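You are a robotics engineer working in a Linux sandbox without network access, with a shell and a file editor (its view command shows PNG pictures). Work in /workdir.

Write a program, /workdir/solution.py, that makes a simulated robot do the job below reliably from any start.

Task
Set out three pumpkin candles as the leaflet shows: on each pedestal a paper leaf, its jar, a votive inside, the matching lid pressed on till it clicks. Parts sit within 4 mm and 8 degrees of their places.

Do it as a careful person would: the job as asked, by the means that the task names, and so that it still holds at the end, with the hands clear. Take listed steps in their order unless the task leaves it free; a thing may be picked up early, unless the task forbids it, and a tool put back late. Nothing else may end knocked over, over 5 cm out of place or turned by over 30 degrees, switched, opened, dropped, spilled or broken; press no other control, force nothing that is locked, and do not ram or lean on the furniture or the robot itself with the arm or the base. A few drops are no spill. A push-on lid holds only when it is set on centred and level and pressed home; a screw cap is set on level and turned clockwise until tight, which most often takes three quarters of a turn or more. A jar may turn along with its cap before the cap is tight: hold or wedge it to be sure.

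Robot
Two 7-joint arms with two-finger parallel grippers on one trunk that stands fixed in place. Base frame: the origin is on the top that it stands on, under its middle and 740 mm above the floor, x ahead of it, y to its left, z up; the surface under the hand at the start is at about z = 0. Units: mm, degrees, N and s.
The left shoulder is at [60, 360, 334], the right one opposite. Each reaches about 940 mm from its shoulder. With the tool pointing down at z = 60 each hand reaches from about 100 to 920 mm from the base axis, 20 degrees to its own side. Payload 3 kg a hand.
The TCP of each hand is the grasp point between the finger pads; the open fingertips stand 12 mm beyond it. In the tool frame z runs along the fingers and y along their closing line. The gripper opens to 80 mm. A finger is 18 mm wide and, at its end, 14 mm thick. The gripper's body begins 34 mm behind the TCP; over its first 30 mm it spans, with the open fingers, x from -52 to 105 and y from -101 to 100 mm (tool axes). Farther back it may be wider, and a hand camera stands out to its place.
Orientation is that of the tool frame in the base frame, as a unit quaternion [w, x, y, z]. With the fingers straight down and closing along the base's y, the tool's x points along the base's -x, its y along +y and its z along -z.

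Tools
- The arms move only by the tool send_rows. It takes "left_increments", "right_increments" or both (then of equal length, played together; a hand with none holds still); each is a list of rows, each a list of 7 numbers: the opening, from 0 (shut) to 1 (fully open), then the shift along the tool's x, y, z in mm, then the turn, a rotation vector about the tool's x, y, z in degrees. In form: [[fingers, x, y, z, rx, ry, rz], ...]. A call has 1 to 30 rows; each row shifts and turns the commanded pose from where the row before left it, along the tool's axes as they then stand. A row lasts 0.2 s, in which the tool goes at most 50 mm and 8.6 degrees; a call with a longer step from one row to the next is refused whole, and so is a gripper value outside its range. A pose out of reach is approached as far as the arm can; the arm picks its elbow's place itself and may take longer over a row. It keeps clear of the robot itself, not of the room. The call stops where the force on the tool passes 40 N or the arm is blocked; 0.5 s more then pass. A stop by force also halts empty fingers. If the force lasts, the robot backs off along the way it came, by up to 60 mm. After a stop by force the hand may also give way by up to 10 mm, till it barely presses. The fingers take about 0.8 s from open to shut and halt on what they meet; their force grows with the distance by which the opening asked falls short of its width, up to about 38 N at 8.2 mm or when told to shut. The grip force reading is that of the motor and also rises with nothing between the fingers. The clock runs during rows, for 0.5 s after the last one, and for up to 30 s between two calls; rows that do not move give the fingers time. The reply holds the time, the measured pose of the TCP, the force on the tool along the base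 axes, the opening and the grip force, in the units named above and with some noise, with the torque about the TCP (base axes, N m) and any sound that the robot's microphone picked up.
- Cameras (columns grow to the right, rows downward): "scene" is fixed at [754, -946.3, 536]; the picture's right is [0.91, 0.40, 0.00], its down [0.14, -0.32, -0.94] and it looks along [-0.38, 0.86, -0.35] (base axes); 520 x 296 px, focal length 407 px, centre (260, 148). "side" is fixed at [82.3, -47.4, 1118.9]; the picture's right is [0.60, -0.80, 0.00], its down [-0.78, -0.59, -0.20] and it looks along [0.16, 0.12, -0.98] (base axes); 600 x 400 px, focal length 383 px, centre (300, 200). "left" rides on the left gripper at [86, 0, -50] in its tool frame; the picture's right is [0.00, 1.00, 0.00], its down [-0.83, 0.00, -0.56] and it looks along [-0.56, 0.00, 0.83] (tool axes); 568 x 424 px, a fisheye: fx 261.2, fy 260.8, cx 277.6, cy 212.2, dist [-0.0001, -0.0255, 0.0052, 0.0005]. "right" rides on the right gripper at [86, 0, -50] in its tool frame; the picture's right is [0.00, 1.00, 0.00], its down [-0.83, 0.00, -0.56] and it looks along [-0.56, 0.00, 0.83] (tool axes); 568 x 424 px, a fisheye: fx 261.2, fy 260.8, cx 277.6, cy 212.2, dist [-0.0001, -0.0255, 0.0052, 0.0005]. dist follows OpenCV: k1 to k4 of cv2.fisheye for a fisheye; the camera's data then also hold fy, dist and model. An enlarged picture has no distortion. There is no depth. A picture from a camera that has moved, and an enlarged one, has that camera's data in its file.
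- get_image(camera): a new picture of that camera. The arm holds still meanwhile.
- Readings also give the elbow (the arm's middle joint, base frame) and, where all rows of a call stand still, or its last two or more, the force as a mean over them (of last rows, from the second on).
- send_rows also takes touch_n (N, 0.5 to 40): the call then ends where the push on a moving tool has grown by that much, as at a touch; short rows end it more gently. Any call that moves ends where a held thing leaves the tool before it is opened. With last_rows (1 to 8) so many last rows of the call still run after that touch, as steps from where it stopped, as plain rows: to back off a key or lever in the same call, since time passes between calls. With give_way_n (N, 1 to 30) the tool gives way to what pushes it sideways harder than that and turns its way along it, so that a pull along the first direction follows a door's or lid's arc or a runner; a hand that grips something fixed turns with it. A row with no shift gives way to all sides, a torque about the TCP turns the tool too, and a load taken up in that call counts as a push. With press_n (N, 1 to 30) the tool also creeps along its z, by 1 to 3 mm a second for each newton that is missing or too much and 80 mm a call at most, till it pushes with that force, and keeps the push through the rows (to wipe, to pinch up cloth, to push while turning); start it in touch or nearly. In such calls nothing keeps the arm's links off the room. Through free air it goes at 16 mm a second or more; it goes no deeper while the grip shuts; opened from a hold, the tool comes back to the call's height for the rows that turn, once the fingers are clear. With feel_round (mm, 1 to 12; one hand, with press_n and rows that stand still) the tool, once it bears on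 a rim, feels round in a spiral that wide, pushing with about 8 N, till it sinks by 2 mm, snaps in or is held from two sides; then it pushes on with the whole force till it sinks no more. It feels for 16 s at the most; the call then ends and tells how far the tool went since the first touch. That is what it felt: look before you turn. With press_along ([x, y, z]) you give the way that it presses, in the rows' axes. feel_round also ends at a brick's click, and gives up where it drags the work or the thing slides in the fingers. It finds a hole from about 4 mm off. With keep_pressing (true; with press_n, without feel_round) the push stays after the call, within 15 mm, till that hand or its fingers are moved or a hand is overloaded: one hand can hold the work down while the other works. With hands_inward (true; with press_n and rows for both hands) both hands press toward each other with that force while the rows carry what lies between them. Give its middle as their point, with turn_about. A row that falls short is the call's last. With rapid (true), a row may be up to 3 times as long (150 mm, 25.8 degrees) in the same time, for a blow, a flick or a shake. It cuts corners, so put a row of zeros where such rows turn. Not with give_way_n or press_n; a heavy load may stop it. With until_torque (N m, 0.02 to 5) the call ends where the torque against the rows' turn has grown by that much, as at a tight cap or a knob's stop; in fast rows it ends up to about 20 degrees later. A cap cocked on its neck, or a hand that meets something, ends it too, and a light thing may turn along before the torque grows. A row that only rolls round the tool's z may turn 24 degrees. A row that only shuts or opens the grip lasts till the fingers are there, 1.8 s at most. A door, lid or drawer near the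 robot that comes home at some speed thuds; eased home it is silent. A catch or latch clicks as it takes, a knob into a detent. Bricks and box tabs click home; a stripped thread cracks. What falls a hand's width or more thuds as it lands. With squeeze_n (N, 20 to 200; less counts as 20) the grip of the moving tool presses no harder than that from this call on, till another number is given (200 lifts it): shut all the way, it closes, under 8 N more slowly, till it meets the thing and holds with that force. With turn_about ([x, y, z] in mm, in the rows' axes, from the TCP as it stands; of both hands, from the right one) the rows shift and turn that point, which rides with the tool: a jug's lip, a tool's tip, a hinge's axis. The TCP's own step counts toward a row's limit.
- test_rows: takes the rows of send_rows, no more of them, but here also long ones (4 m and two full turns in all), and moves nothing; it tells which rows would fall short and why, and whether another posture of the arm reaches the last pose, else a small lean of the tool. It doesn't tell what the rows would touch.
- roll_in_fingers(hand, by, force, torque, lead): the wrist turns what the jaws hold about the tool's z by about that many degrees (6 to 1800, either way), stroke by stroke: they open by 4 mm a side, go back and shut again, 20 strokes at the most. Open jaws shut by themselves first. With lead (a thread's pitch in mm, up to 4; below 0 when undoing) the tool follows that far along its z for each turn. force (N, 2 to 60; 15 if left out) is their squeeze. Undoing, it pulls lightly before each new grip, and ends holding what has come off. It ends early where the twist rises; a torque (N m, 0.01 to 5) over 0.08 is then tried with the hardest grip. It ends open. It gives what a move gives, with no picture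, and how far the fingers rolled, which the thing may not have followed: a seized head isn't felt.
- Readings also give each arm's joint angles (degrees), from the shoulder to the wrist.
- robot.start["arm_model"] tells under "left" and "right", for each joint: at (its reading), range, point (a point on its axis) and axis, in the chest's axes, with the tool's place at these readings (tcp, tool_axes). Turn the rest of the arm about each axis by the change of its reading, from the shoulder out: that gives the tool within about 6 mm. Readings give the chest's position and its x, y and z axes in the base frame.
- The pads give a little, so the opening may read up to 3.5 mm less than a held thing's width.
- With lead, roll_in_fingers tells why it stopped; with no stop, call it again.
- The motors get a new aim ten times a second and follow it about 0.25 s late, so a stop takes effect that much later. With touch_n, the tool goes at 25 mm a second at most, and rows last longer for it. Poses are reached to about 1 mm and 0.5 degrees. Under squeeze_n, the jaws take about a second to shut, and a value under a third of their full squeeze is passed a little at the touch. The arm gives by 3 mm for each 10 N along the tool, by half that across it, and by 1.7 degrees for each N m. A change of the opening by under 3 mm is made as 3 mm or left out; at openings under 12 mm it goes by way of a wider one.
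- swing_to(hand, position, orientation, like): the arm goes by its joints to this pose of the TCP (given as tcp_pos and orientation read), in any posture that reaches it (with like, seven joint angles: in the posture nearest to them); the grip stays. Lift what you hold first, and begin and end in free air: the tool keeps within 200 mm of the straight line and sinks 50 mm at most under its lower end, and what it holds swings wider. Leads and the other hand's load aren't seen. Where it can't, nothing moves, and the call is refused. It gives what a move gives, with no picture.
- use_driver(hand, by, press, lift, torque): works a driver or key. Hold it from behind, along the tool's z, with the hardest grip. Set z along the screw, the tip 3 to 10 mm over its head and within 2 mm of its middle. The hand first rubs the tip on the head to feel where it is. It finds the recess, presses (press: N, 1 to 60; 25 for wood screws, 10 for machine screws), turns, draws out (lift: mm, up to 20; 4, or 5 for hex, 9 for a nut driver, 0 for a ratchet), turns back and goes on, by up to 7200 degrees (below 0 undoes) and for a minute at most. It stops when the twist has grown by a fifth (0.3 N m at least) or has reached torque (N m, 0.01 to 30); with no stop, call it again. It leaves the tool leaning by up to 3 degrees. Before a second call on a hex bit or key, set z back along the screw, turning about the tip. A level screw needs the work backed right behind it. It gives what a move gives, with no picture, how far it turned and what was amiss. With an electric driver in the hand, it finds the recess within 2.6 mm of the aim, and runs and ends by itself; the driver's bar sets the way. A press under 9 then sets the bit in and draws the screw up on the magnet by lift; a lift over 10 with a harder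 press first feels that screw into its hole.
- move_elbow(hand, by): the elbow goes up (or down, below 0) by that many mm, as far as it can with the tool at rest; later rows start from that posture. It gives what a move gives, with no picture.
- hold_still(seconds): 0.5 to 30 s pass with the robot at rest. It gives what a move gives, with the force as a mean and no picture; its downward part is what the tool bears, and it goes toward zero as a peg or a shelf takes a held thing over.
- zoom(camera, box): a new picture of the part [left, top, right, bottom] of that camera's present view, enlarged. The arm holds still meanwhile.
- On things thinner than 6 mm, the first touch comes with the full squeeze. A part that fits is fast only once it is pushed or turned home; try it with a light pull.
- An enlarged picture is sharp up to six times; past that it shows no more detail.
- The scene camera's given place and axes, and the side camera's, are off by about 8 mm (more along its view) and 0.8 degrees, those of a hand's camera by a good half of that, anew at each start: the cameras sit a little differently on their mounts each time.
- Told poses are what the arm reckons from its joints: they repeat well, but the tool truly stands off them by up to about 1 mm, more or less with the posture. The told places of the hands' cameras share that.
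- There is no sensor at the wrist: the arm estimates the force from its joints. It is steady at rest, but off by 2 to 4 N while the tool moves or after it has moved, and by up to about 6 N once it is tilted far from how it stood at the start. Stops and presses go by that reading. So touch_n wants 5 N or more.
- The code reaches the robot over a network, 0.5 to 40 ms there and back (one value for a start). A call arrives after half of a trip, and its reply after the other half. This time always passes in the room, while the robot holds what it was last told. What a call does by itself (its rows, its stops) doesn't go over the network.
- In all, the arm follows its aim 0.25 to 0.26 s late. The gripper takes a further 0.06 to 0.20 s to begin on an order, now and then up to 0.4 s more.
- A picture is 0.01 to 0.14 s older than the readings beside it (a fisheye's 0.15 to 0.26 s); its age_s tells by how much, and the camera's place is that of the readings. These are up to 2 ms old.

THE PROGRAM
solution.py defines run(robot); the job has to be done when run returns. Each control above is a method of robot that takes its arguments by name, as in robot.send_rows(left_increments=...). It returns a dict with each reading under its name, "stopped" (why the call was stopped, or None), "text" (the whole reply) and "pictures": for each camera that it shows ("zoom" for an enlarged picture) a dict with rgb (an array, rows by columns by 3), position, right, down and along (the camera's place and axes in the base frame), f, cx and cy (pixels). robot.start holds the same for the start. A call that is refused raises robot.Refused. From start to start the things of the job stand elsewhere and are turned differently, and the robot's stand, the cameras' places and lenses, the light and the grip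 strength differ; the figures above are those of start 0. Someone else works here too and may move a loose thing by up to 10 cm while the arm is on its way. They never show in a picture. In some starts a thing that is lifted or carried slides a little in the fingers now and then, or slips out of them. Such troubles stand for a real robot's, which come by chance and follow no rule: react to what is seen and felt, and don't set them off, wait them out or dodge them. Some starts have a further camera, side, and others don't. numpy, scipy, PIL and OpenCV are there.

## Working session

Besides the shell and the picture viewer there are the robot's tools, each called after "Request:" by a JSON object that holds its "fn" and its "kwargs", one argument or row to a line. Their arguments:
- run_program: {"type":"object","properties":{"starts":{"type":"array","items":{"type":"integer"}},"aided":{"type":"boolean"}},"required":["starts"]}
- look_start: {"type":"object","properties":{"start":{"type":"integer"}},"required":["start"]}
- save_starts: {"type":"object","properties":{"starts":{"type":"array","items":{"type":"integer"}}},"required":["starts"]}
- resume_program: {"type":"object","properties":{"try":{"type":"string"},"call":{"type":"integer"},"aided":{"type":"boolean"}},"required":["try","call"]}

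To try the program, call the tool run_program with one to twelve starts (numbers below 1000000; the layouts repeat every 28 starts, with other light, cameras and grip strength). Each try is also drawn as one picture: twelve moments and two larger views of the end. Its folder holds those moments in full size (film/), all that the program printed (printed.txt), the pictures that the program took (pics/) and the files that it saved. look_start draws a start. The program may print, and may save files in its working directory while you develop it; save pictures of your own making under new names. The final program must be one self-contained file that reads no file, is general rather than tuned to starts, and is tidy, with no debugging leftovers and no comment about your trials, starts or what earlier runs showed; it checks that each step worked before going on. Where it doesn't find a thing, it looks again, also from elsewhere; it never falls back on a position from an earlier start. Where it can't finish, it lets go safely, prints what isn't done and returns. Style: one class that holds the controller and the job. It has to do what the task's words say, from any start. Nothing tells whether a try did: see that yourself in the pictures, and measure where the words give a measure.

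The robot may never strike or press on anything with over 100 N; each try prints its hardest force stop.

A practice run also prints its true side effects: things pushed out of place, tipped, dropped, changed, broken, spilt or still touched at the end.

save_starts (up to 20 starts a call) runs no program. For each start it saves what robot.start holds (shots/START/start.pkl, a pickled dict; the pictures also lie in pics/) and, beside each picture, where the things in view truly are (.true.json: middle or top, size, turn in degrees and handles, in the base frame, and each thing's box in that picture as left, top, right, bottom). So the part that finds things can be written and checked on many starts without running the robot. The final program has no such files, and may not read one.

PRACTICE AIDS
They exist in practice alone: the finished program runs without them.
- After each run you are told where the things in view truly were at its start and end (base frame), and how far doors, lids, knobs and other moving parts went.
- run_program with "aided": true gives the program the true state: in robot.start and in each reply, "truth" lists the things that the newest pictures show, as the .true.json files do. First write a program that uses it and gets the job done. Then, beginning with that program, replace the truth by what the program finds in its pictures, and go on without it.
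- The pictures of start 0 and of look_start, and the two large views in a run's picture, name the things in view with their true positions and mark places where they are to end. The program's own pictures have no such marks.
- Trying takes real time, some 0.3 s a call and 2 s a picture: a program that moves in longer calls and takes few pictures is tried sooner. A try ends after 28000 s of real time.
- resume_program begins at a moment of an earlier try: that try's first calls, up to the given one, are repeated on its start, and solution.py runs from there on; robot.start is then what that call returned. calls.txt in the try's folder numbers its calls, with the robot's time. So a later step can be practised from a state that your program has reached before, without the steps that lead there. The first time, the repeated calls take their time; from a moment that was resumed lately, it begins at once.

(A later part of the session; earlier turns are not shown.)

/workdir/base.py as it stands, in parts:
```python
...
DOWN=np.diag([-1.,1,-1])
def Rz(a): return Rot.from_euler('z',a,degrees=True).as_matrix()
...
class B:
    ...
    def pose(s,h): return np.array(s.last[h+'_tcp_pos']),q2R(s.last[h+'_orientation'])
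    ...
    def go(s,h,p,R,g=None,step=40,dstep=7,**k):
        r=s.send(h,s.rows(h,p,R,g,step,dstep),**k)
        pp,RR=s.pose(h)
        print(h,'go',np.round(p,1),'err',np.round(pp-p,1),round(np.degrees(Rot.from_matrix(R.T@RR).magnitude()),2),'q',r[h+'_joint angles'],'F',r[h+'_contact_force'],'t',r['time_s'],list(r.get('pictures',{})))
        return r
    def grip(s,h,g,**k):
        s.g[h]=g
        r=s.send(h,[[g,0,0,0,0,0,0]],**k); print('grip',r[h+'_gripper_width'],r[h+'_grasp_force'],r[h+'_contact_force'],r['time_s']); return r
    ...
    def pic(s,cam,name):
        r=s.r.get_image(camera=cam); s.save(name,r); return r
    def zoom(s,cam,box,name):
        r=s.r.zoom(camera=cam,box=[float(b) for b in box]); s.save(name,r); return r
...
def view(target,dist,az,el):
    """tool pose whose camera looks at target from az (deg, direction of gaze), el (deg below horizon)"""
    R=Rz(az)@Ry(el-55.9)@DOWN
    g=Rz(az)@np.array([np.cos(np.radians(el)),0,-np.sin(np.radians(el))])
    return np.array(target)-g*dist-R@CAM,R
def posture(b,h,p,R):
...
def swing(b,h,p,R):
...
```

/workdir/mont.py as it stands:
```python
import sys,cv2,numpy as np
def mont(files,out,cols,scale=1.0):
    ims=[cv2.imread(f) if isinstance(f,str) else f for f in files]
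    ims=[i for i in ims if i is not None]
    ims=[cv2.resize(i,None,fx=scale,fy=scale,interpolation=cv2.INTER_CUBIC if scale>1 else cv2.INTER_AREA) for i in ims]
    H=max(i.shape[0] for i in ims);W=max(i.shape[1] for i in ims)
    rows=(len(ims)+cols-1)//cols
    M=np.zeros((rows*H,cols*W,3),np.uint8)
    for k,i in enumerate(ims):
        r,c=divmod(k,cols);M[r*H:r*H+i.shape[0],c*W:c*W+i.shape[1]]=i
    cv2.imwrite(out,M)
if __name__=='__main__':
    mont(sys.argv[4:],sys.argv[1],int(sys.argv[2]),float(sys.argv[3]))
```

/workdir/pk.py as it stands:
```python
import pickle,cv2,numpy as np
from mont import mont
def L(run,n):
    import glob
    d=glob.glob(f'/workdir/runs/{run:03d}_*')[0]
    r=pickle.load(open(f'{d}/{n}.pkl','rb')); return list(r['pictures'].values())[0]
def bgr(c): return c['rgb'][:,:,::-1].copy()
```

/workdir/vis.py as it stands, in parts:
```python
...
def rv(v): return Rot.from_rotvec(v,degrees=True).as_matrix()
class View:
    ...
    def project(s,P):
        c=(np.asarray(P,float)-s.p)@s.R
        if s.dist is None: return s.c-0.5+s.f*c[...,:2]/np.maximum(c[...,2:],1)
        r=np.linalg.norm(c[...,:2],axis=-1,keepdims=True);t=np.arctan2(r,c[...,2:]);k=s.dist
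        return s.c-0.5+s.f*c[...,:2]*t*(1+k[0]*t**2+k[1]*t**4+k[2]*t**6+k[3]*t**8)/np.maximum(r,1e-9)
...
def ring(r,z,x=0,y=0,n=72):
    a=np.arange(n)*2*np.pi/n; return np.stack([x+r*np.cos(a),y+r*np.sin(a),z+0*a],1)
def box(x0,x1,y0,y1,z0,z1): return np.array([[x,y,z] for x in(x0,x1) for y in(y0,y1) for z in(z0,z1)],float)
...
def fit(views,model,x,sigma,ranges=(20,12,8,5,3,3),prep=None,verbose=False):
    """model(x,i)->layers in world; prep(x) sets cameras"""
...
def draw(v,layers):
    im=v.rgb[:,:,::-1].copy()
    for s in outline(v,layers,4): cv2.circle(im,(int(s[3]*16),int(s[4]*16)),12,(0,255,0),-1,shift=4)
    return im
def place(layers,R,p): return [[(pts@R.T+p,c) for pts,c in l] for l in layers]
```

View /workdir/v/a.png

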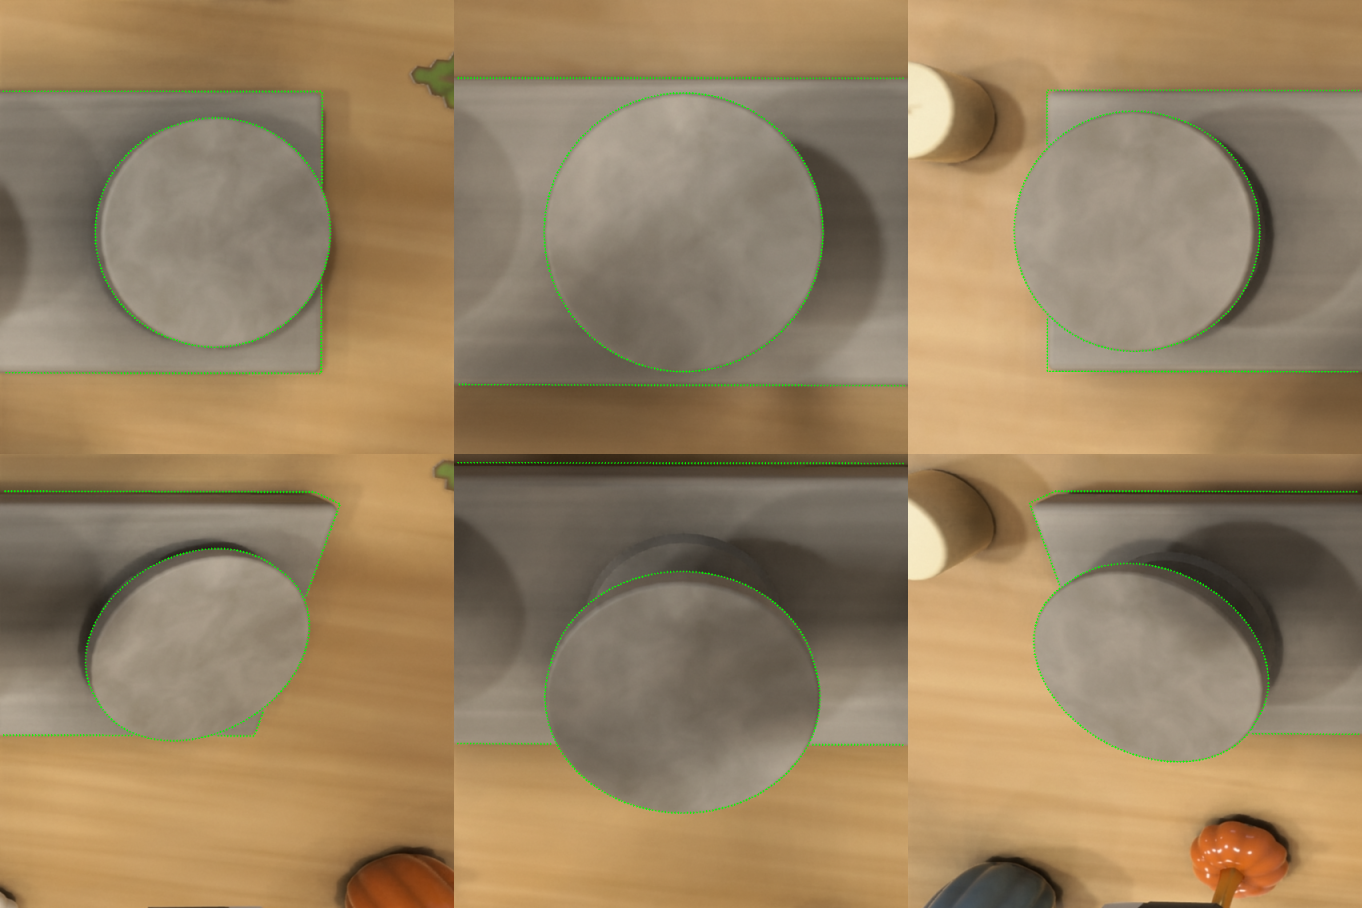

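```bash
cd /workdir; cat > solution.py <<'E'
import sys; sys.path.insert(0,'/workdir')
from base import *
def run(robot):
    b=B(robot)
    T={t['name']:np.array(t['centre']) for t in robot.start['truth']}
    def up():
        p,R=b.pose('left')
        if p[2]<250: b.go('left',[p[0],p[1],260],R)
    def shots(name,c0,rad,views):
        for k,(az,el,d) in enumerate(views):
            p,R=view(c0,d,az,el)
            hi=np.array([p[0],p[1],max(260,p[2])])
            if posture(b,'left',p,R)[1]>1 or posture(b,'left',hi,R)[1]>1: print('no',name,k); continue
            up()
            if swing(b,'left',hi,R) is None: continue
            b.go('left',p,R)
            b.last=robot.hold_still(seconds=0.5)
            w=max(47,rad/d*261)
            b.zoom('left',[277.6-w,212-w,277.6+w,212+w],f'{name}{k}')
    shots('jar',T['orange pumpkin jar'],45,[(0,90,200),(0,60,200),(90,60,200),(170,15,200),(-160,35,200)])
    shots('lid',T['orange jar lid'],42,[(0,90,200),(-30,60,200),(-90,12,200),(90,12,200),(-130,35,220)])
    shots('vot',T['votive candle']*0+[296,-121,19],35,[(-30,90,200),(-60,60,200),(-160,15,200)])
    shots('maple',T['red maple paper leaf'],80,[(0,90,240),(40,55,220),(130,55,220),(-140,55,220),(-50,55,220),(-140,25,220)])
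    shots('oak',T['orange oak paper leaf'],85,[(135,90,260),(135,60,240),(-135,55,240),(180,50,240),(-170,30,240)])
    shots('birch',T['green birch paper leaf'],85,[(180,90,260),(180,60,240),(-130,55,240),(130,55,240),(175,35,240)])
    up()
    swing(b,'left',*view([0,0,100],380,-160,25)); b.last=robot.hold_still(seconds=0.5); b.pic('left','pole0'); b.zoom('left',[177,112,377,312],'pole0z')
    swing(b,'left',*view([0,0,100],380,-170,65)); b.last=robot.hold_still(seconds=0.5); b.pic('left','pole1'); b.zoom('left',[177,112,377,312],'pole1z')
    swing(b,'left',*view([500,-200,400],400,-90,15))
    for k,a in enumerate((0,90,-90)):
        swing(b,'right',np.array([500,-200,330.]),Rz(a)@DOWN); b.last=robot.hold_still(seconds=0.5)
        b.zoom('left',[167,102,387,322],f'grip{k}')
    b.zoom('left',[140,230,420,420],'fing')
    b.grip('left',0); b.last=robot.hold_still(seconds=0.5); b.pic('left','shut'); b.zoom('left',[207,260,347,400],'fing2')
E
```

```text
(no output)
```

Request:
{"fn": "run_program", "kwargs": {
  "starts": [0],
  "aided": true
}}

```text
start 0: the program ran to its end; ended at 146 s after 117 calls; force stops 0; side effects: none; picture: runs/006_start0/film.png
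truly, at the start (base frame, mm): grey candle riser middle [307.0, 115.0, 38.0], turned -82.0 degrees; red maple paper leaf middle [457.0, 587.0, 25.0], turned 130.0 degrees; white pumpkin jar middle [160.0, 246.0, 24.0], turned 56.0 degrees; votive candle middle [123.0, 124.0, 19.0], turned 7.0 degrees; orange oak paper leaf middle [89.0, 584.0, 23.0], turned 135.0 degrees; blue pumpkin jar middle [526.0, -145.0, 24.0], turned 133.0 degrees; votive candle middle [156.0, -117.0, 19.0], turned -82.0 degrees; green birch paper leaf middle [210.0, 399.0, 14.0], turned -90.0 degrees; orange pumpkin jar middle [431.0, 440.0, 24.0], turned 61.0 degrees; votive candle middle [296.0, -121.0, 19.0], turned 30.0 degrees; white jar lid middle [491.0, 211.0, 25.0], turned 132.0 degrees; blue jar lid middle [628.0, -141.0, 25.0], turned 16.0 degrees; orange jar lid middle [473.0, -10.0, 25.0], turned 5.0 degrees; candle leaflet middle [660.0, 176.0, 133.0], turned -94.0 degrees
truly, at the end (base frame, mm): grey candle riser middle [307.0, 115.0, 38.0], turned -82.0 degrees; red maple paper leaf middle [457.0, 587.0, 25.0], turned 130.0 degrees; white pumpkin jar middle [160.0, 246.0, 24.0], turned 56.0 degrees; votive candle middle [123.0, 124.0, 19.0], turned 7.0 degrees; orange oak paper leaf middle [89.0, 584.0, 23.0], turned 135.0 degrees; blue pumpkin jar middle [526.0, -145.0, 24.0], turned 133.0 degrees; votive candle middle [156.0, -117.0, 19.0], turned -82.0 degrees; green birch paper leaf middle [210.0, 399.0, 14.0], turned -90.0 degrees; orange pumpkin jar middle [431.0, 440.0, 24.0], turned 61.0 degrees; votive candle middle [296.0, -121.0, 19.0], turned 30.0 degrees; white jar lid middle [491.0, 211.0, 25.0], turned 132.0 degrees; blue jar lid middle [628.0, -141.0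, 25.0], turned 16.0 degrees; orange jar lid middle [473.0, -10.0, 25.0], turned 5.0 degrees
.5 614.5 260. ] err [363.8  85.6  16.8] 150.76 like [-106.  -29.    2.  157.   18.   82.   24.] 0.0 q [-55.8, 14.2, 11.5, 106.3, 2.7, 91.1, -130.6] t 104.7 stopped (left hand): the arm was blocked; the commanded pose is now the measured one
left go [ 58.5 614.5 193.4] err [104.1  24.4  22.8] 42.24 q [-5.8, -98.8, -77.3, 159.1, -63.4, 95.6, -208.9] F [-1.2, 0.1, -0.9] t 108.8 []
no oak 1
no oak 2
no oak 3
left go [161.9 639.  260. ] err [ 0.4 -0.4 -0.1] 0.13 q [-4.4, -94.5, -69.0, 156.9, -54.6, 95.1, -208.8] F [-2.8, -0.8, -1.6] t 110.8 []
left swing [196.  602.9 260. ] err [0.3 0.3 0.1] 0.19 like [ -30.  -33.  -20.  158.  -26.   77. -204.] 0.0 q [-28.0, -33.4, -21.9, 157.9, -26.7, 77.8, -202.9] t 113.3 None
left go [196.  602.9 135.6] err [-0.2 -0.2 -0.4] 0.28 q [-26.1, -13.1, -28.3, 164.0, -30.3, 52.1, -198.8] F [-0.3, 0.2, 2.0] t 114.6 []
no birch 0
no birch 1
no birch 2
no birch 3
left go [195.7 602.6 260. ] err [-0.3 -0.5  0.4] 0.11 q [-27.6, -33.6, -22.2, 157.9, -26.7, 78.2, -202.8] F [-0.1, 0.8, -1.0] t 117.2 []
left swing [308.  390.4 260. ] err [-0.1 -0.1  0.2] 0.25 like [  21.  -40.  -26.  161.  -17.   79. -174.] 0.0 q [21.6, -40.2, -26.0, 160.9, -17.1, 78.6, -173.8] t 119.4 None
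left go [308.  390.4 135.6] err [-0.3 -0.6 -0. ] 0.29 q [24.7, -19.6, -33.8, 168.4, -19.0, 50.9, -175.7] F [-0.2, 1.7, 0.8] t 120.7 []
left go [307.5 389.8 260. ] err [0.5 0.6 0.5] 0.23 q [22.1, -40.6, -26.6, 160.9, -17.5, 78.6, -174.1] F [1.2, 0.6, -1.1] t 123.0 []
left swing [230.2  83.8 261.9] err [-0.3 -0.5 -0.3] 0.17 like [  72.  -30.  -28.  158.   17.   62. -121.] 0.0 q [70.9, -29.6, -26.5, 157.5, 18.0, 62.6, -121.4] t 125.1 None
left swing [ 82.3  14.5 381.4] err [-0.1 -0.3  0.6] 0.21 like [ 93. -37.  -2. 146. -10.  73. -75.] 0.0 q [91.2, -37.3, -0.2, 146.1, -9.5, 73.3, -75.9] t 128.0 None
left swing [500.   88.6 522. ] err [ 0.2 -0.1  0.3] 0.29 like [ 38. -19. -15. 119.  36.  66. -78.] 0.0 q [37.5, -18.4, -15.0, 118.7, 36.1, 66.3, -78.8] t 131.4 None
right swing [ 500. -200.  330.] err [ 0.4 -0.4  0.4] 0.11 like [ 13. -13.   6. 134.   2.  60.  19.] 0.0 q [15.7, -13.4, 4.1, 133.8, 1.1, 59.5, 19.2] t 132.6 None
right swing [ 500. -200.  330.] err [0.1 0.4 0.1] 0.11 like [ 22. -13.  -2. 134.  -1.  60. -70.] 0.0 q [24.1, -13.3, -3.9, 133.7, -1.1, 59.7, -69.1] t 136.4 None
right swing [ 500. -200.  330.] err [0.1 0.1 0.3] 0.16 like [  4. -14.  16. 134.   4.  60. 107.] 0.0 q [5.1, -13.7, 14.3, 133.6, 3.6, 59.8, 107.1] t 142.3 None
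grip 0.0 29.2 [-1.0, -0.9, -0.5] 144.9
```

```bash
cd /workdir; grep -n -E "stopped|no |REFUSED|STOP" runs/006_start0/printed.txt | cut -c1-330; ls runs/006_start0/*.pkl | xargs -n1 basename | tr '\n' ' '; python3 -c "
from pk import *
import os
ok=lambda ns:[bgr(L(6,n))[::-1,::-1] for n in ns if os.path.exists(f'runs/006_start0/{n}.pkl')]
mont(ok([f'{a}{k}' for a in ('jar','lid','vot') for k in range(5)]),'v/a.png',5,0.6)
mont(ok([f'{a}{k}' for a in ('maple','oak','birch') for k in range(6)]),'v/b.png',5,0.6)
mont(ok(['pole0','pole0z','pole1z','grip0','grip1','grip2','fing','fing2']),'v/c.png',4,0.8)
"
```

```text
16:REFUSED [516. -10. 260.] [37. 29. -6. 88. 20. 94. 28.] 2.84981067716407e-13 it found no way there; nothing moved
23:REFUSED [ 473. -109.  260.] [-84. -84.  84.  63.  46. 117. 109.] 2.8132019811444974e-13 it found no way there; nothing moved
27:REFUSED [ 333. -143.  260.] [61. 28. -6. 89. 16. 95. 22.] 2.1882597958897083e-13 it found no way there; nothing moved
31:REFUSED [386. -88. 260.] [  36.   16.    7.  110.   35.   78. -132.] 3.410642629976803e-13 it found no way there; nothing moved
50:left swing [ 58.5 614.5 260. ] err [363.8  85.6  16.8] 150.76 like [-106.  -29.    2.  157.   18.   82.   24.] 0.0 q [-55.8, 14.2, 11.5, 106.3, 2.7, 91.1, -130.6] t 104.7 stopped (left hand): the arm was blocked; the commanded pose is now the measured one
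52:no oak 1
53:no oak 2
54:no oak 3
58:no birch 0
59:no birch 1
60:no birch 2
61:no birch 3
birch4.pkl fing.pkl fing2.pkl grip0.pkl grip1.pkl grip2.pkl jar0.pkl jar1.pkl jar2.pkl jar3.pkl jar4.pkl lid1.pkl lid2.pkl lid4.pkl maple0.pkl maple1.pkl maple2.pkl maple3.pkl maple4.pkl maple5.pkl oak0.pkl oak4.pkl pole0.pkl pole0z.pkl pole1.pkl pole1z.pkl shut.pkl vot1.pkl 
```

View /workdir/v/a.png

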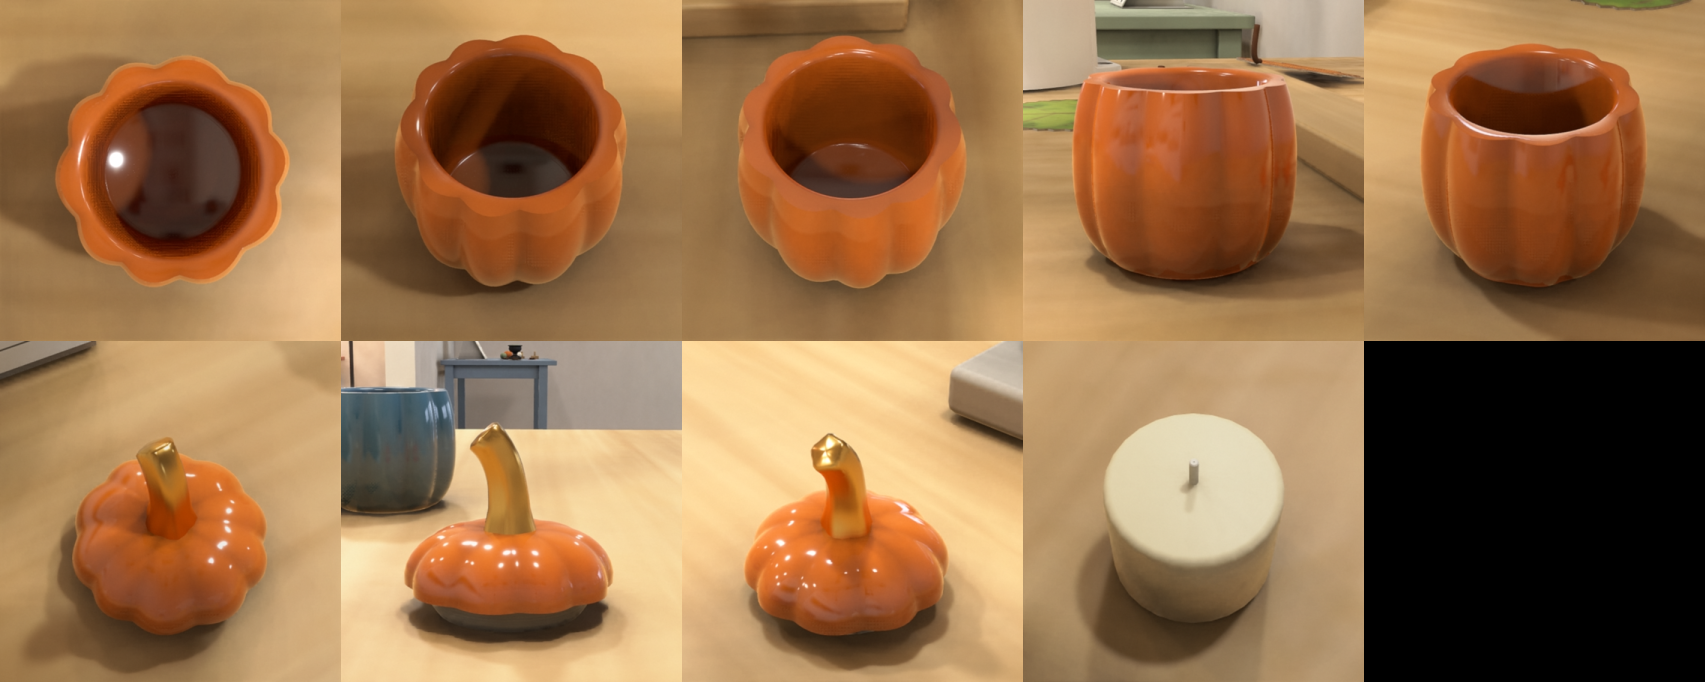

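View /workdir/v/b.png

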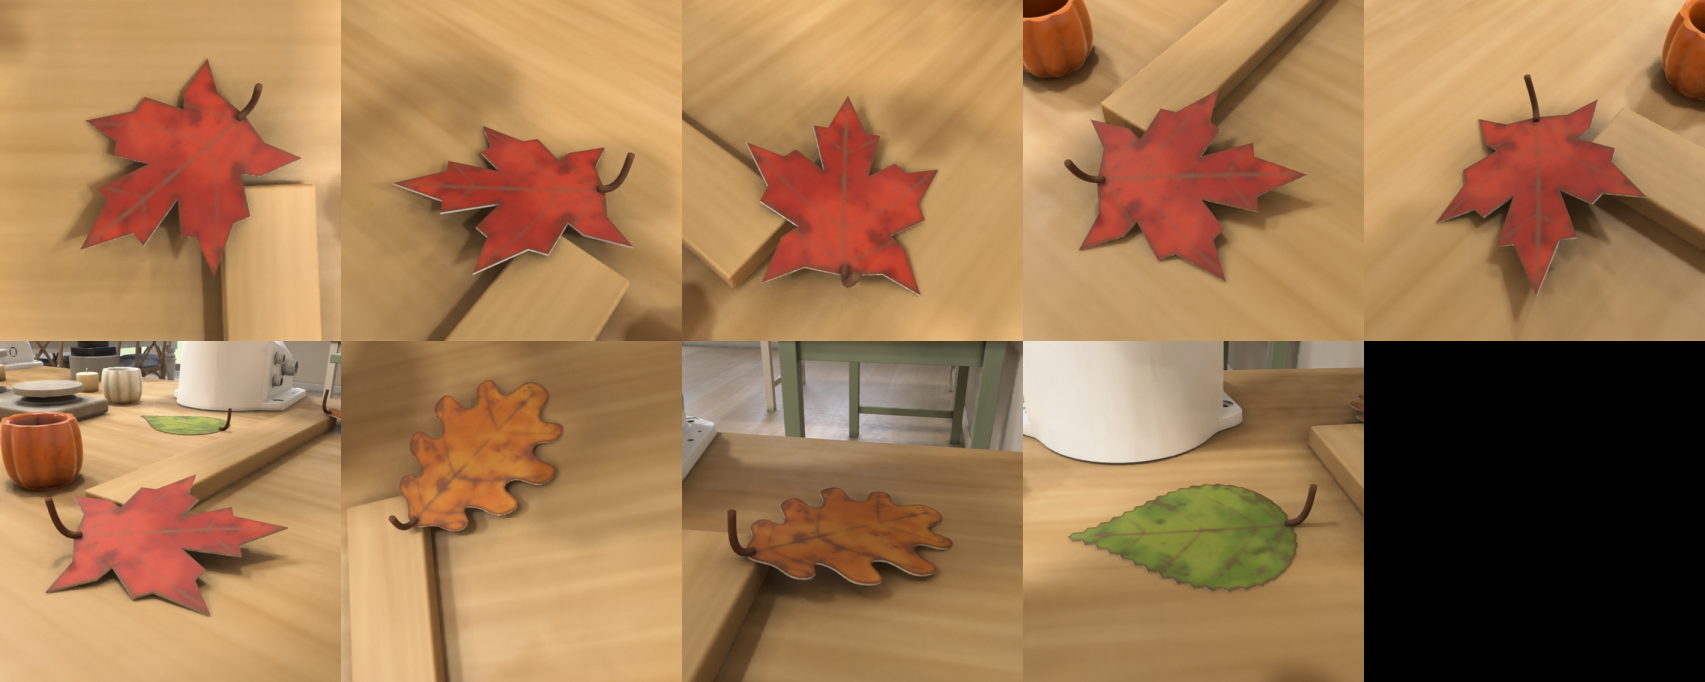

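View /workdir/v/c.png

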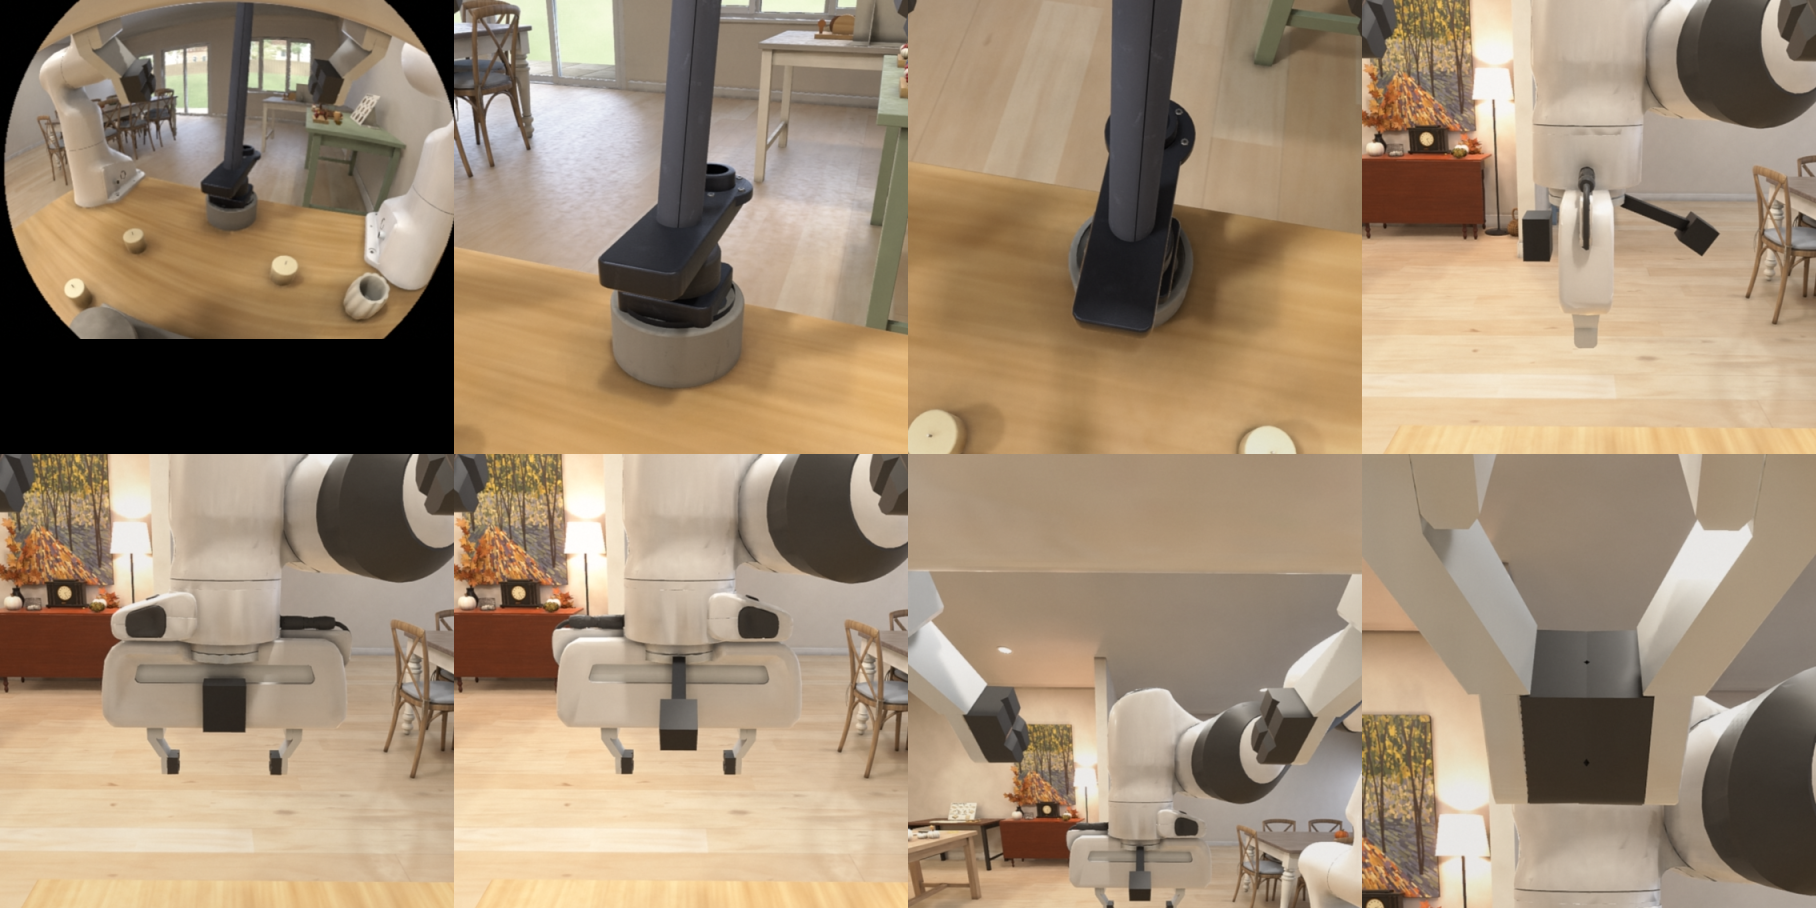

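```bash
cd /workdir; cat > m_parts.py <<'E'
from vis import *
from pk import *
np.set_printoptions(suppress=True,linewidth=200)
cal=np.load('cal0.npy')
def lobes(rz,dent):
    a=np.radians(np.linspace(-18,18,9));k=1-dent*(1-np.cos(5*a))
    out=[]
    for j in range(10):
        b=a+j*np.pi/5
        out.append((np.vstack([np.stack([r*k*np.cos(b),r*k*np.sin(b),z+0*b],1) for r,z in rz]+[[0,0,rz[0][1]],[0,0,rz[-1][1]]]),True))
    return out
ZJ=[0.3,3,8,16,26,36,43]
def jar(x,i=0):
    d=x[-10:].reshape(5,2)[i]
    L=[[(ring(x[4],x[5]),True)],lobes(list(zip(x[7:14],ZJ))+[(x[14],x[15])],x[3])]
    return place(L,rv([0,0,x[2]]),[x[0]+d[0],x[1]+d[1],x[6]])
V=[View(L(6,f'jar{k}'),cal) for k in range(5)]
x=[431,440,61,0.1,20.5,48,0,22,24.5,27,29,29.5,28.5,27.5,26.5,47]+[0]*10
x,q=fit(V,jar,x,[3,3,20]+[0]*13+[.5]*10,(30,20,12))
x,q=fit(V,jar,x,[3,3,20,.05,2,2,1]+[2]*9+[.5]*10,(12,8,8,5,5,3,3));print('jar',x.round(2),q)
ims=[draw(V[i],jar(x,i)) for i in (0,1,3)]
ZL=[6,8,12,16,19.5,22]
def lid(x,i=0):
    d=x[-10:].reshape(5,2)[i]
    sx,sr=x[12:16],x[16:20];sz=[22,32,41,47.5]
    tl=[0,8,22,35]
    rs=[ring(sr[k],0,n=12)@rv([0,tl[k],0]).T+[sx[k],0,sz[k]] for k in range(4)]
    L=[[(np.vstack(rs[k:k+2]),True) for k in range(3)],lobes(list(zip(x[5:11],[x[11]]+ZL[1:])),x[3])+[(np.vstack([ring(x[20],0),ring(20.5,6)]),True)]]
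    return place(L,rv([0,0,x[2]]),[x[0]+d[0],x[1]+d[1],x[4]])
V=[View(L(6,f'lid{k}'),cal) for k in (1,2,4)]
x=[473,-10,5,0.1,0,26,26.5,25.5,23,19,12,6,0,.5,2.5,5.5,6.5,5.3,4.8,4.5,19]+[0]*10
x,q=fit(V,lid,x,[3,3,5]+[0]*18+[.5]*10,(30,20,12))
x,q=fit(V,lid,x,[3,3,5,.05,.7]+[2]*16+[.5]*10,(12,8,8,5,5,3,3));print('lid',x.round(2),q)
ims+=[draw(V[i],lid(x,i)) for i in (0,1,2)]
def vot(x,i=0): return place([[(np.vstack([ring(x[2],0),ring(x[2],x[3]-1.5),ring(x[2]-1,x[3])]),True)]],np.eye(3),[x[0],x[1],0])
V=[View(L(6,'vot1'),cal)]
x,q=fit(V,vot,[296,-121,18.5,30],[3,3,1,5],(30,20,12,8,5,3));print('vot',x.round(2),q)
ims.append(draw(V[0],vot(x)))
# gripper
G=[[box(-31,31,-101,100,-100,-34),box(-52,-28,-18,18,-96,-44),box(70,105,-16,16,-72,-34),box(-9,9,40,54,-8,12),box(-9,9,40,68,-34,-12),np.vstack([ring(45,-100),ring(45,-270)])]]
from base import Rz,DOWN
for k,a in ((0,0),(2,-90)):
    v=View(L(6,f'grip{k}'),cal);im=bgr(v.pic)
    for p in G[0]:
        uv=v.project(p@(Rz(a)@DOWN).T+[500,-200,330]);cv2.polylines(im,[cv2.convexHull(uv.astype(np.int32))],True,(0,255,0))
    ims.append(im)
mont(ims,'v/a.png',3,0.8)
E
python3 m_parts.py; python3 - <<'E'
import sys; sys.path.insert(0,'/workdir')
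from vis import *
import pickle
from mont import mont
ims=[]
for s in (0,21,23,9,1,4):
    d=pickle.load(open(f'/workdir/shots/{s}/start.pkl','rb'))
    v=View(d['pictures']['scene' if s in(1,4) else 'side'])
    X,Y=np.meshgrid(np.arange(900,-300,-4.),np.arange(1200,-900,-4.),indexing='ij')
    uv=v.project(np.stack([X,Y,0*X],-1)).astype(np.float32)
    im=cv2.remap(v.rgb[:,:,::-1],uv[...,0],uv[...,1],1).copy()
    for y in range(-800,1200,200): cv2.line(im,((1200-y)//4,0),((1200-y)//4,8),(0,255,0)); cv2.putText(im,str(y),((1200-y)//4-12,20),0,.35,(0,255,0))
    ims.append(im)
mont(ims,'/workdir/v/b.png',3)
E
```

```text
jar [431.71 439.82  60.28   0.09  20.62  47.37   0.25  21.16  23.74  27.05  29.09  29.76  29.28  27.5   26.97  47.35   0.05   0.26  -0.55   0.01  -0.23  -0.23   0.15  -0.12   0.61   0.08] 0.5993184
lid [474.11  -7.12   4.69   0.07  -0.12  25.32  26.24  25.65  23.56  19.91  13.34   7.16  -0.01   0.28   3.33   7.95   6.27   4.38   5.02   3.32  18.22  -0.6   -2.53  -0.09   4.24   0.72  -1.64   0.
   0.     0.     0.  ] 0.46125573
vot [ 296.77 -122.32   18.34   28.39] 0.8747947
```

View /workdir/v/a.png

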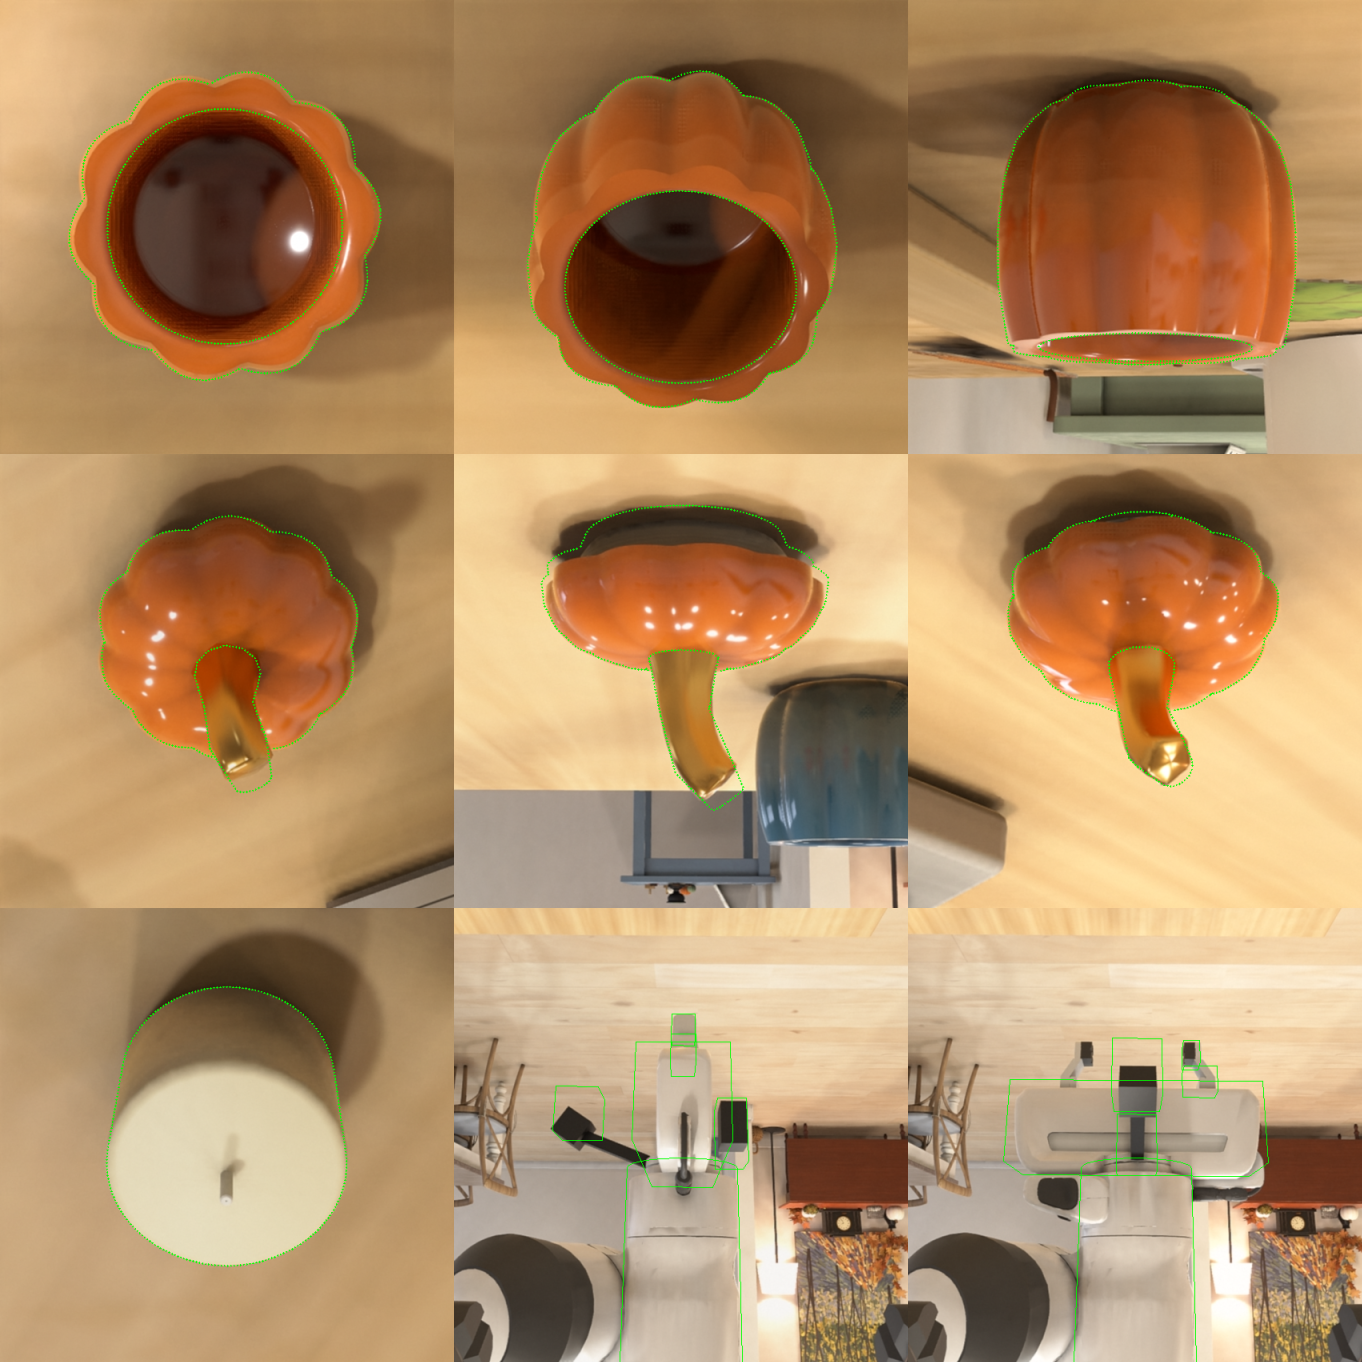

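View /workdir/v/b.png

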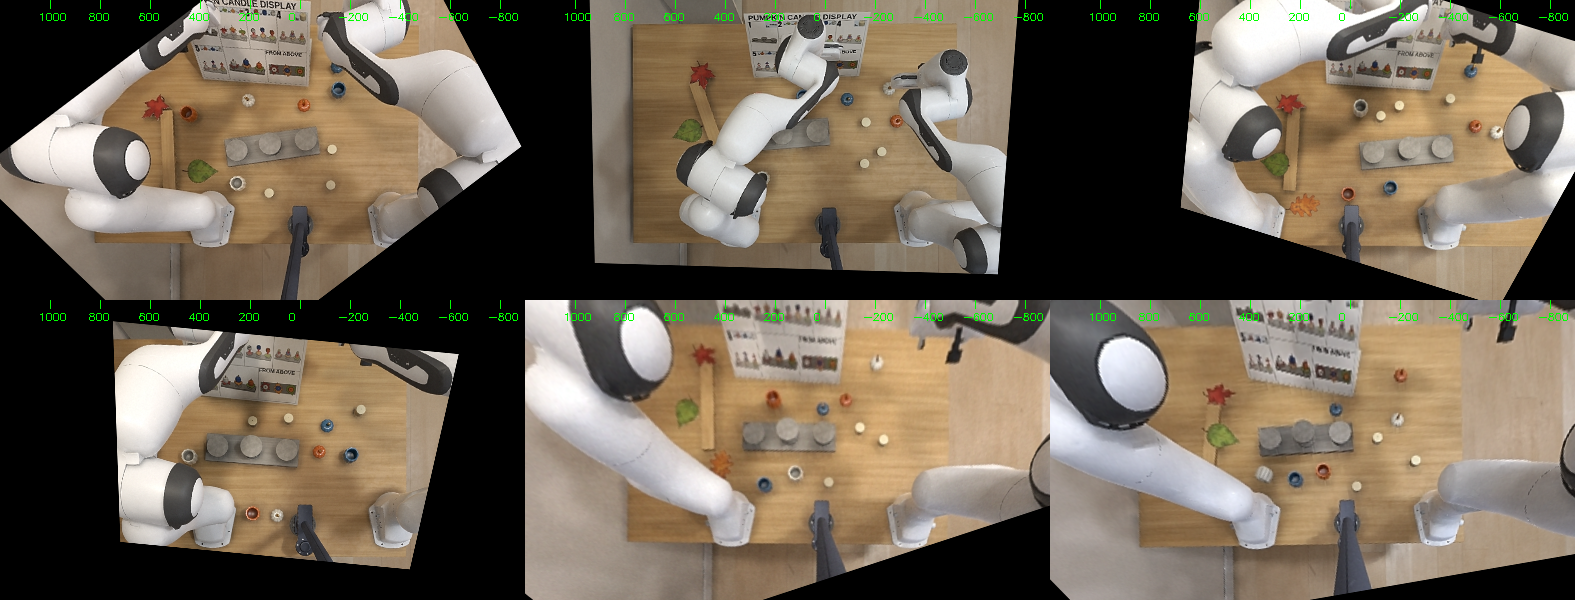

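```bash
cd /workdir; cat > solution.py <<'E'
import sys; sys.path.insert(0,'/workdir')
from base import *
def run(robot):
    b=B(robot)
    T={t['name']:np.array(t['centre']) for t in robot.start['truth']}
    def up():
        p,R=b.pose('left')
        if p[2]<250: b.go('left',[p[0],p[1],260],R)
    def shots(name,c0,rad,views):
        for k,(az,el,d) in enumerate(views):
            p,R=view(c0,d,az,el)
            hi=np.array([p[0],p[1],max(260,p[2])])
            if posture(b,'left',p,R)[1]>1 or posture(b,'left',hi,R)[1]>1: print('no',name,k); continue
            up()
            if swing(b,'left',hi,R) is None: continue
            b.go('left',p,R)
            b.last=robot.hold_still(seconds=0.5)
            w=max(47,rad/d*261)
            b.zoom('left',[277.6-w,212-w,277.6+w,212+w],f'{name}{k}')
    swing(b,'right',np.array([400,-520,400.]),DOWN)
    shots('riser',[341,187,40],215,[(0,90,330),(-90,75,330),(180,80,330)])
    shots('birch',T['green birch paper leaf'],80,[(0,90,240),(0,55,220),(-90,55,220),(170,30,220)])
    shots('maple',T['red maple paper leaf'],80,[(0,90,240),(0,55,220),(90,55,220),(-90,30,220)])
    shots('oak',T['orange oak paper leaf'],85,[(0,90,240),(0,72,240),(90,55,240),(170,55,240),(120,30,240)])
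    shots('lid',T['blue jar lid'],42,[(-84,90,200),(-84,55,200),(6,55,200),(-174,25,200),(-60,20,200),(-120,55,200)])
    shots('vot',[489,184,19],35,[(0,90,200),(0,55,200),(-90,15,200)])
E
```

```text
(no output)
```

Request:
{"fn": "run_program", "kwargs": {
  "starts": [20],
  "aided": true
}}

```text
start 20: the program ran to its end; ended at 154 s after 117 calls; force stops 0; side effects: none; picture: runs/007_start20/film.png
truly, at the start (base frame, mm): grey candle riser middle [341.0, 187.0, 38.0], turned -90.0 degrees; red maple paper leaf middle [543.0, 497.0, 30.0], turned 10.0 degrees; white pumpkin jar middle [140.0, 179.0, 24.0], turned 21.0 degrees; votive candle middle [184.0, 54.0, 19.0], turned -81.0 degrees; orange oak paper leaf middle [311.0, 596.0, 14.0], turned -180.0 degrees; blue pumpkin jar middle [462.0, 9.0, 24.0], turned 76.0 degrees; votive candle middle [489.0, 184.0, 19.0], turned 41.0 degrees; green birch paper leaf middle [476.0, 342.0, 14.0], turned -81.0 degrees; orange pumpkin jar middle [190.0, 324.0, 24.0], turned -87.0 degrees; votive candle middle [474.0, -127.0, 19.0], turned -124.0 degrees; white jar lid middle [415.0, -208.0, 25.0], turned -33.0 degrees; blue jar lid middle [381.0, -87.0, 25.0], turned -174.0 degrees; orange jar lid middle [146.0, -118.0, 25.0], turned 30.0 degrees; leaf rest middle [427.0, 478.0, 8.0], turned -92.0 degrees; candle leaflet middle [664.0, 92.0, 133.0], turned -88.0 degrees
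truly, at the end (base frame, mm): grey candle riser middle [341.0, 187.0, 38.0], turned -90.0 degrees; red maple paper leaf middle [543.0, 497.0, 30.0], turned 10.0 degrees; white pumpkin jar middle [140.0, 179.0, 24.0], turned 21.0 degrees; votive candle middle [184.0, 54.0, 19.0], turned -81.0 degrees; orange oak paper leaf middle [311.0, 596.0, 14.0], turned -180.0 degrees; blue pumpkin jar middle [462.0, 9.0, 24.0], turned 76.0 degrees; votive candle middle [489.0, 184.0, 19.0], turned 41.0 degrees; green birch paper leaf middle [476.0, 342.0, 14.0], turned -81.0 degrees; orange pumpkin jar middle [190.0, 324.0, 24.0], turned -87.0 degrees; votive candle middle [474.0, -127.0, 19.0], turned -124.0 degrees; white jar lid middle [415.0, -208.0, 25.0], turned -33.0 degrees; blue jar lid middle [381.0, -87.0, 25.0], turned -174.0 degrees; orange jar lid middle [146.0, -118.0, 25.0], turned 30.0 degrees; leaf rest middle [427.0, 478.0, 8.0], turned -92.0 degrees; candle leaflet middle [694.0, 90.0, 133.0], turned -96.0 degrees
 -1.8, 126.5, -0.9, 50.2, 63.5] F [-0.7, -0.3, -0.9] t 110.9 []
left swing [462.3 -78.5 260. ] err [0.1 0.5 0. ] 0.27 like [  29.   25.   14.   95.   17.   82. -137.] 0.0 q [27.8, 25.2, 14.9, 94.9, 16.6, 82.0, -137.1] t 116.3 None
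left go [462.3 -78.5 110.8] err [-0.5  0.4 -0.1] 0.26 q [28.2, 37.6, 15.0, 98.8, 14.4, 66.9, -140.3] F [-1.7, -1.2, -1.4] t 117.6 []
left go [461.7 -78.1 260. ] err [-0.1 -0.4  0.5] 0.14 q [25.6, 25.6, 17.7, 94.7, 15.2, 82.2, -135.8] F [-2.2, -0.1, -2.7] t 120.2 []
left swing [336.5 -10.  260. ] err [-0.   0.1  0.8] 0.23 like [ 70. -15. -12. 162.  25.  -3. -29.] 0.0 q [70.3, -15.5, -12.5, 162.2, 26.4, -3.4, -29.7] t 123.4 None
left go [336.5 -10.  103.3] err [ 0.7  0.6 -1.4] 0.13 q [-43.9, -40.9, 109.8, 147.6, 131.1, 32.6, -103.7] F [-1.9, -1.1, 1.3] t 127.1 []
left go [337.1  -9.4 260. ] err [-0.1  0.6  0.1] 0.25 q [-4.2, -31.9, 65.4, 153.8, 87.6, 24.4, -71.6] F [-0.1, 0.9, -0.3] t 129.5 []
left swing [395.  -62.8 260. ] err [ 0.3 -0.4  0. ] 0.16 like [ 51.   3.   1. 126.   1.  51. -69.] 0.0 q [37.2, 3.4, 14.3, 125.9, 0.1, 50.4, -68.7] t 132.3 None
left go [395.  -62.8 140.2] err [ 0.  -0.1 -0.1] 0.26 q [37.6, 16.1, 13.6, 129.7, -5.0, 34.5, -65.2] F [-1.1, -1.0, -0.5] t 133.4 []
left go [394.8 -62.4 260. ] err [-0.7  0.8  0.6] 0.0 q [35.7, 3.1, 15.8, 126.1, 0.1, 50.6, -68.6] F [0.0, -0.2, -1.1] t 135.8 []
left swing [532.2 184.  260. ] err [-0.3  0.   0. ] 0.09 like [ 22.  17.  -5. 105.  10.  91.  13.] 0.0 q [20.7, 16.9, -4.4, 105.1, 10.2, 91.3, 13.3] t 138.5 None
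left go [532.2 184.  129.4] err [ 0.1 -0.1 -0.1] 0.32 q [20.2, 27.9, -3.5, 109.4, 11.2, 76.3, 10.5] F [-1.1, -1.3, -0.1] t 139.8 []
left go [532.2 184.  260. ] err [-0.3 -0.2  0. ] 0.27 q [19.8, 16.8, -3.4, 105.2, 9.9, 91.1, 13.4] F [-1.1, -1.2, -1.5] t 142.2 []
left swing [461.1 184.  260. ] err [0.  0.2 0.1] 0.26 like [ 16. -14.   8. 145.   2.  47.  22.] 0.0 q [16.6, -13.7, 7.2, 145.5, 2.1, 47.2, 22.2] t 144.1 None
left go [461.1 184.  134.2] err [ 0.5  0.6 -0.2] 0.38 q [15.6, 3.3, 7.9, 149.8, -2.3, 26.3, 25.6] F [-0.6, -1.2, -0.1] t 145.4 []
left go [461.5 184.5 260. ] err [-0.7 -0.6 -0.4] 0.2 q [15.9, -13.7, 7.9, 145.5, 1.7, 47.3, 22.6] F [-0.6, 0.7, -0.6] t 147.8 []
left swing [489.  279.4 260. ] err [0.5 0.1 0. ] 0.35 like [  12.  -11.  -15.  145.   47.   58. -123.] 0.0 q [14.0, -10.6, -16.5, 145.0, 46.8, 57.5, -122.9] t 151.9 None
left go [489.  279.4  89.3] err [-0.9  0.3 -0.2] 0.4 q [14.3, 15.3, -14.2, 142.8, 69.7, 48.8, -149.7] F [-1.3, -1.2, 0.2] t 153.4 []
```

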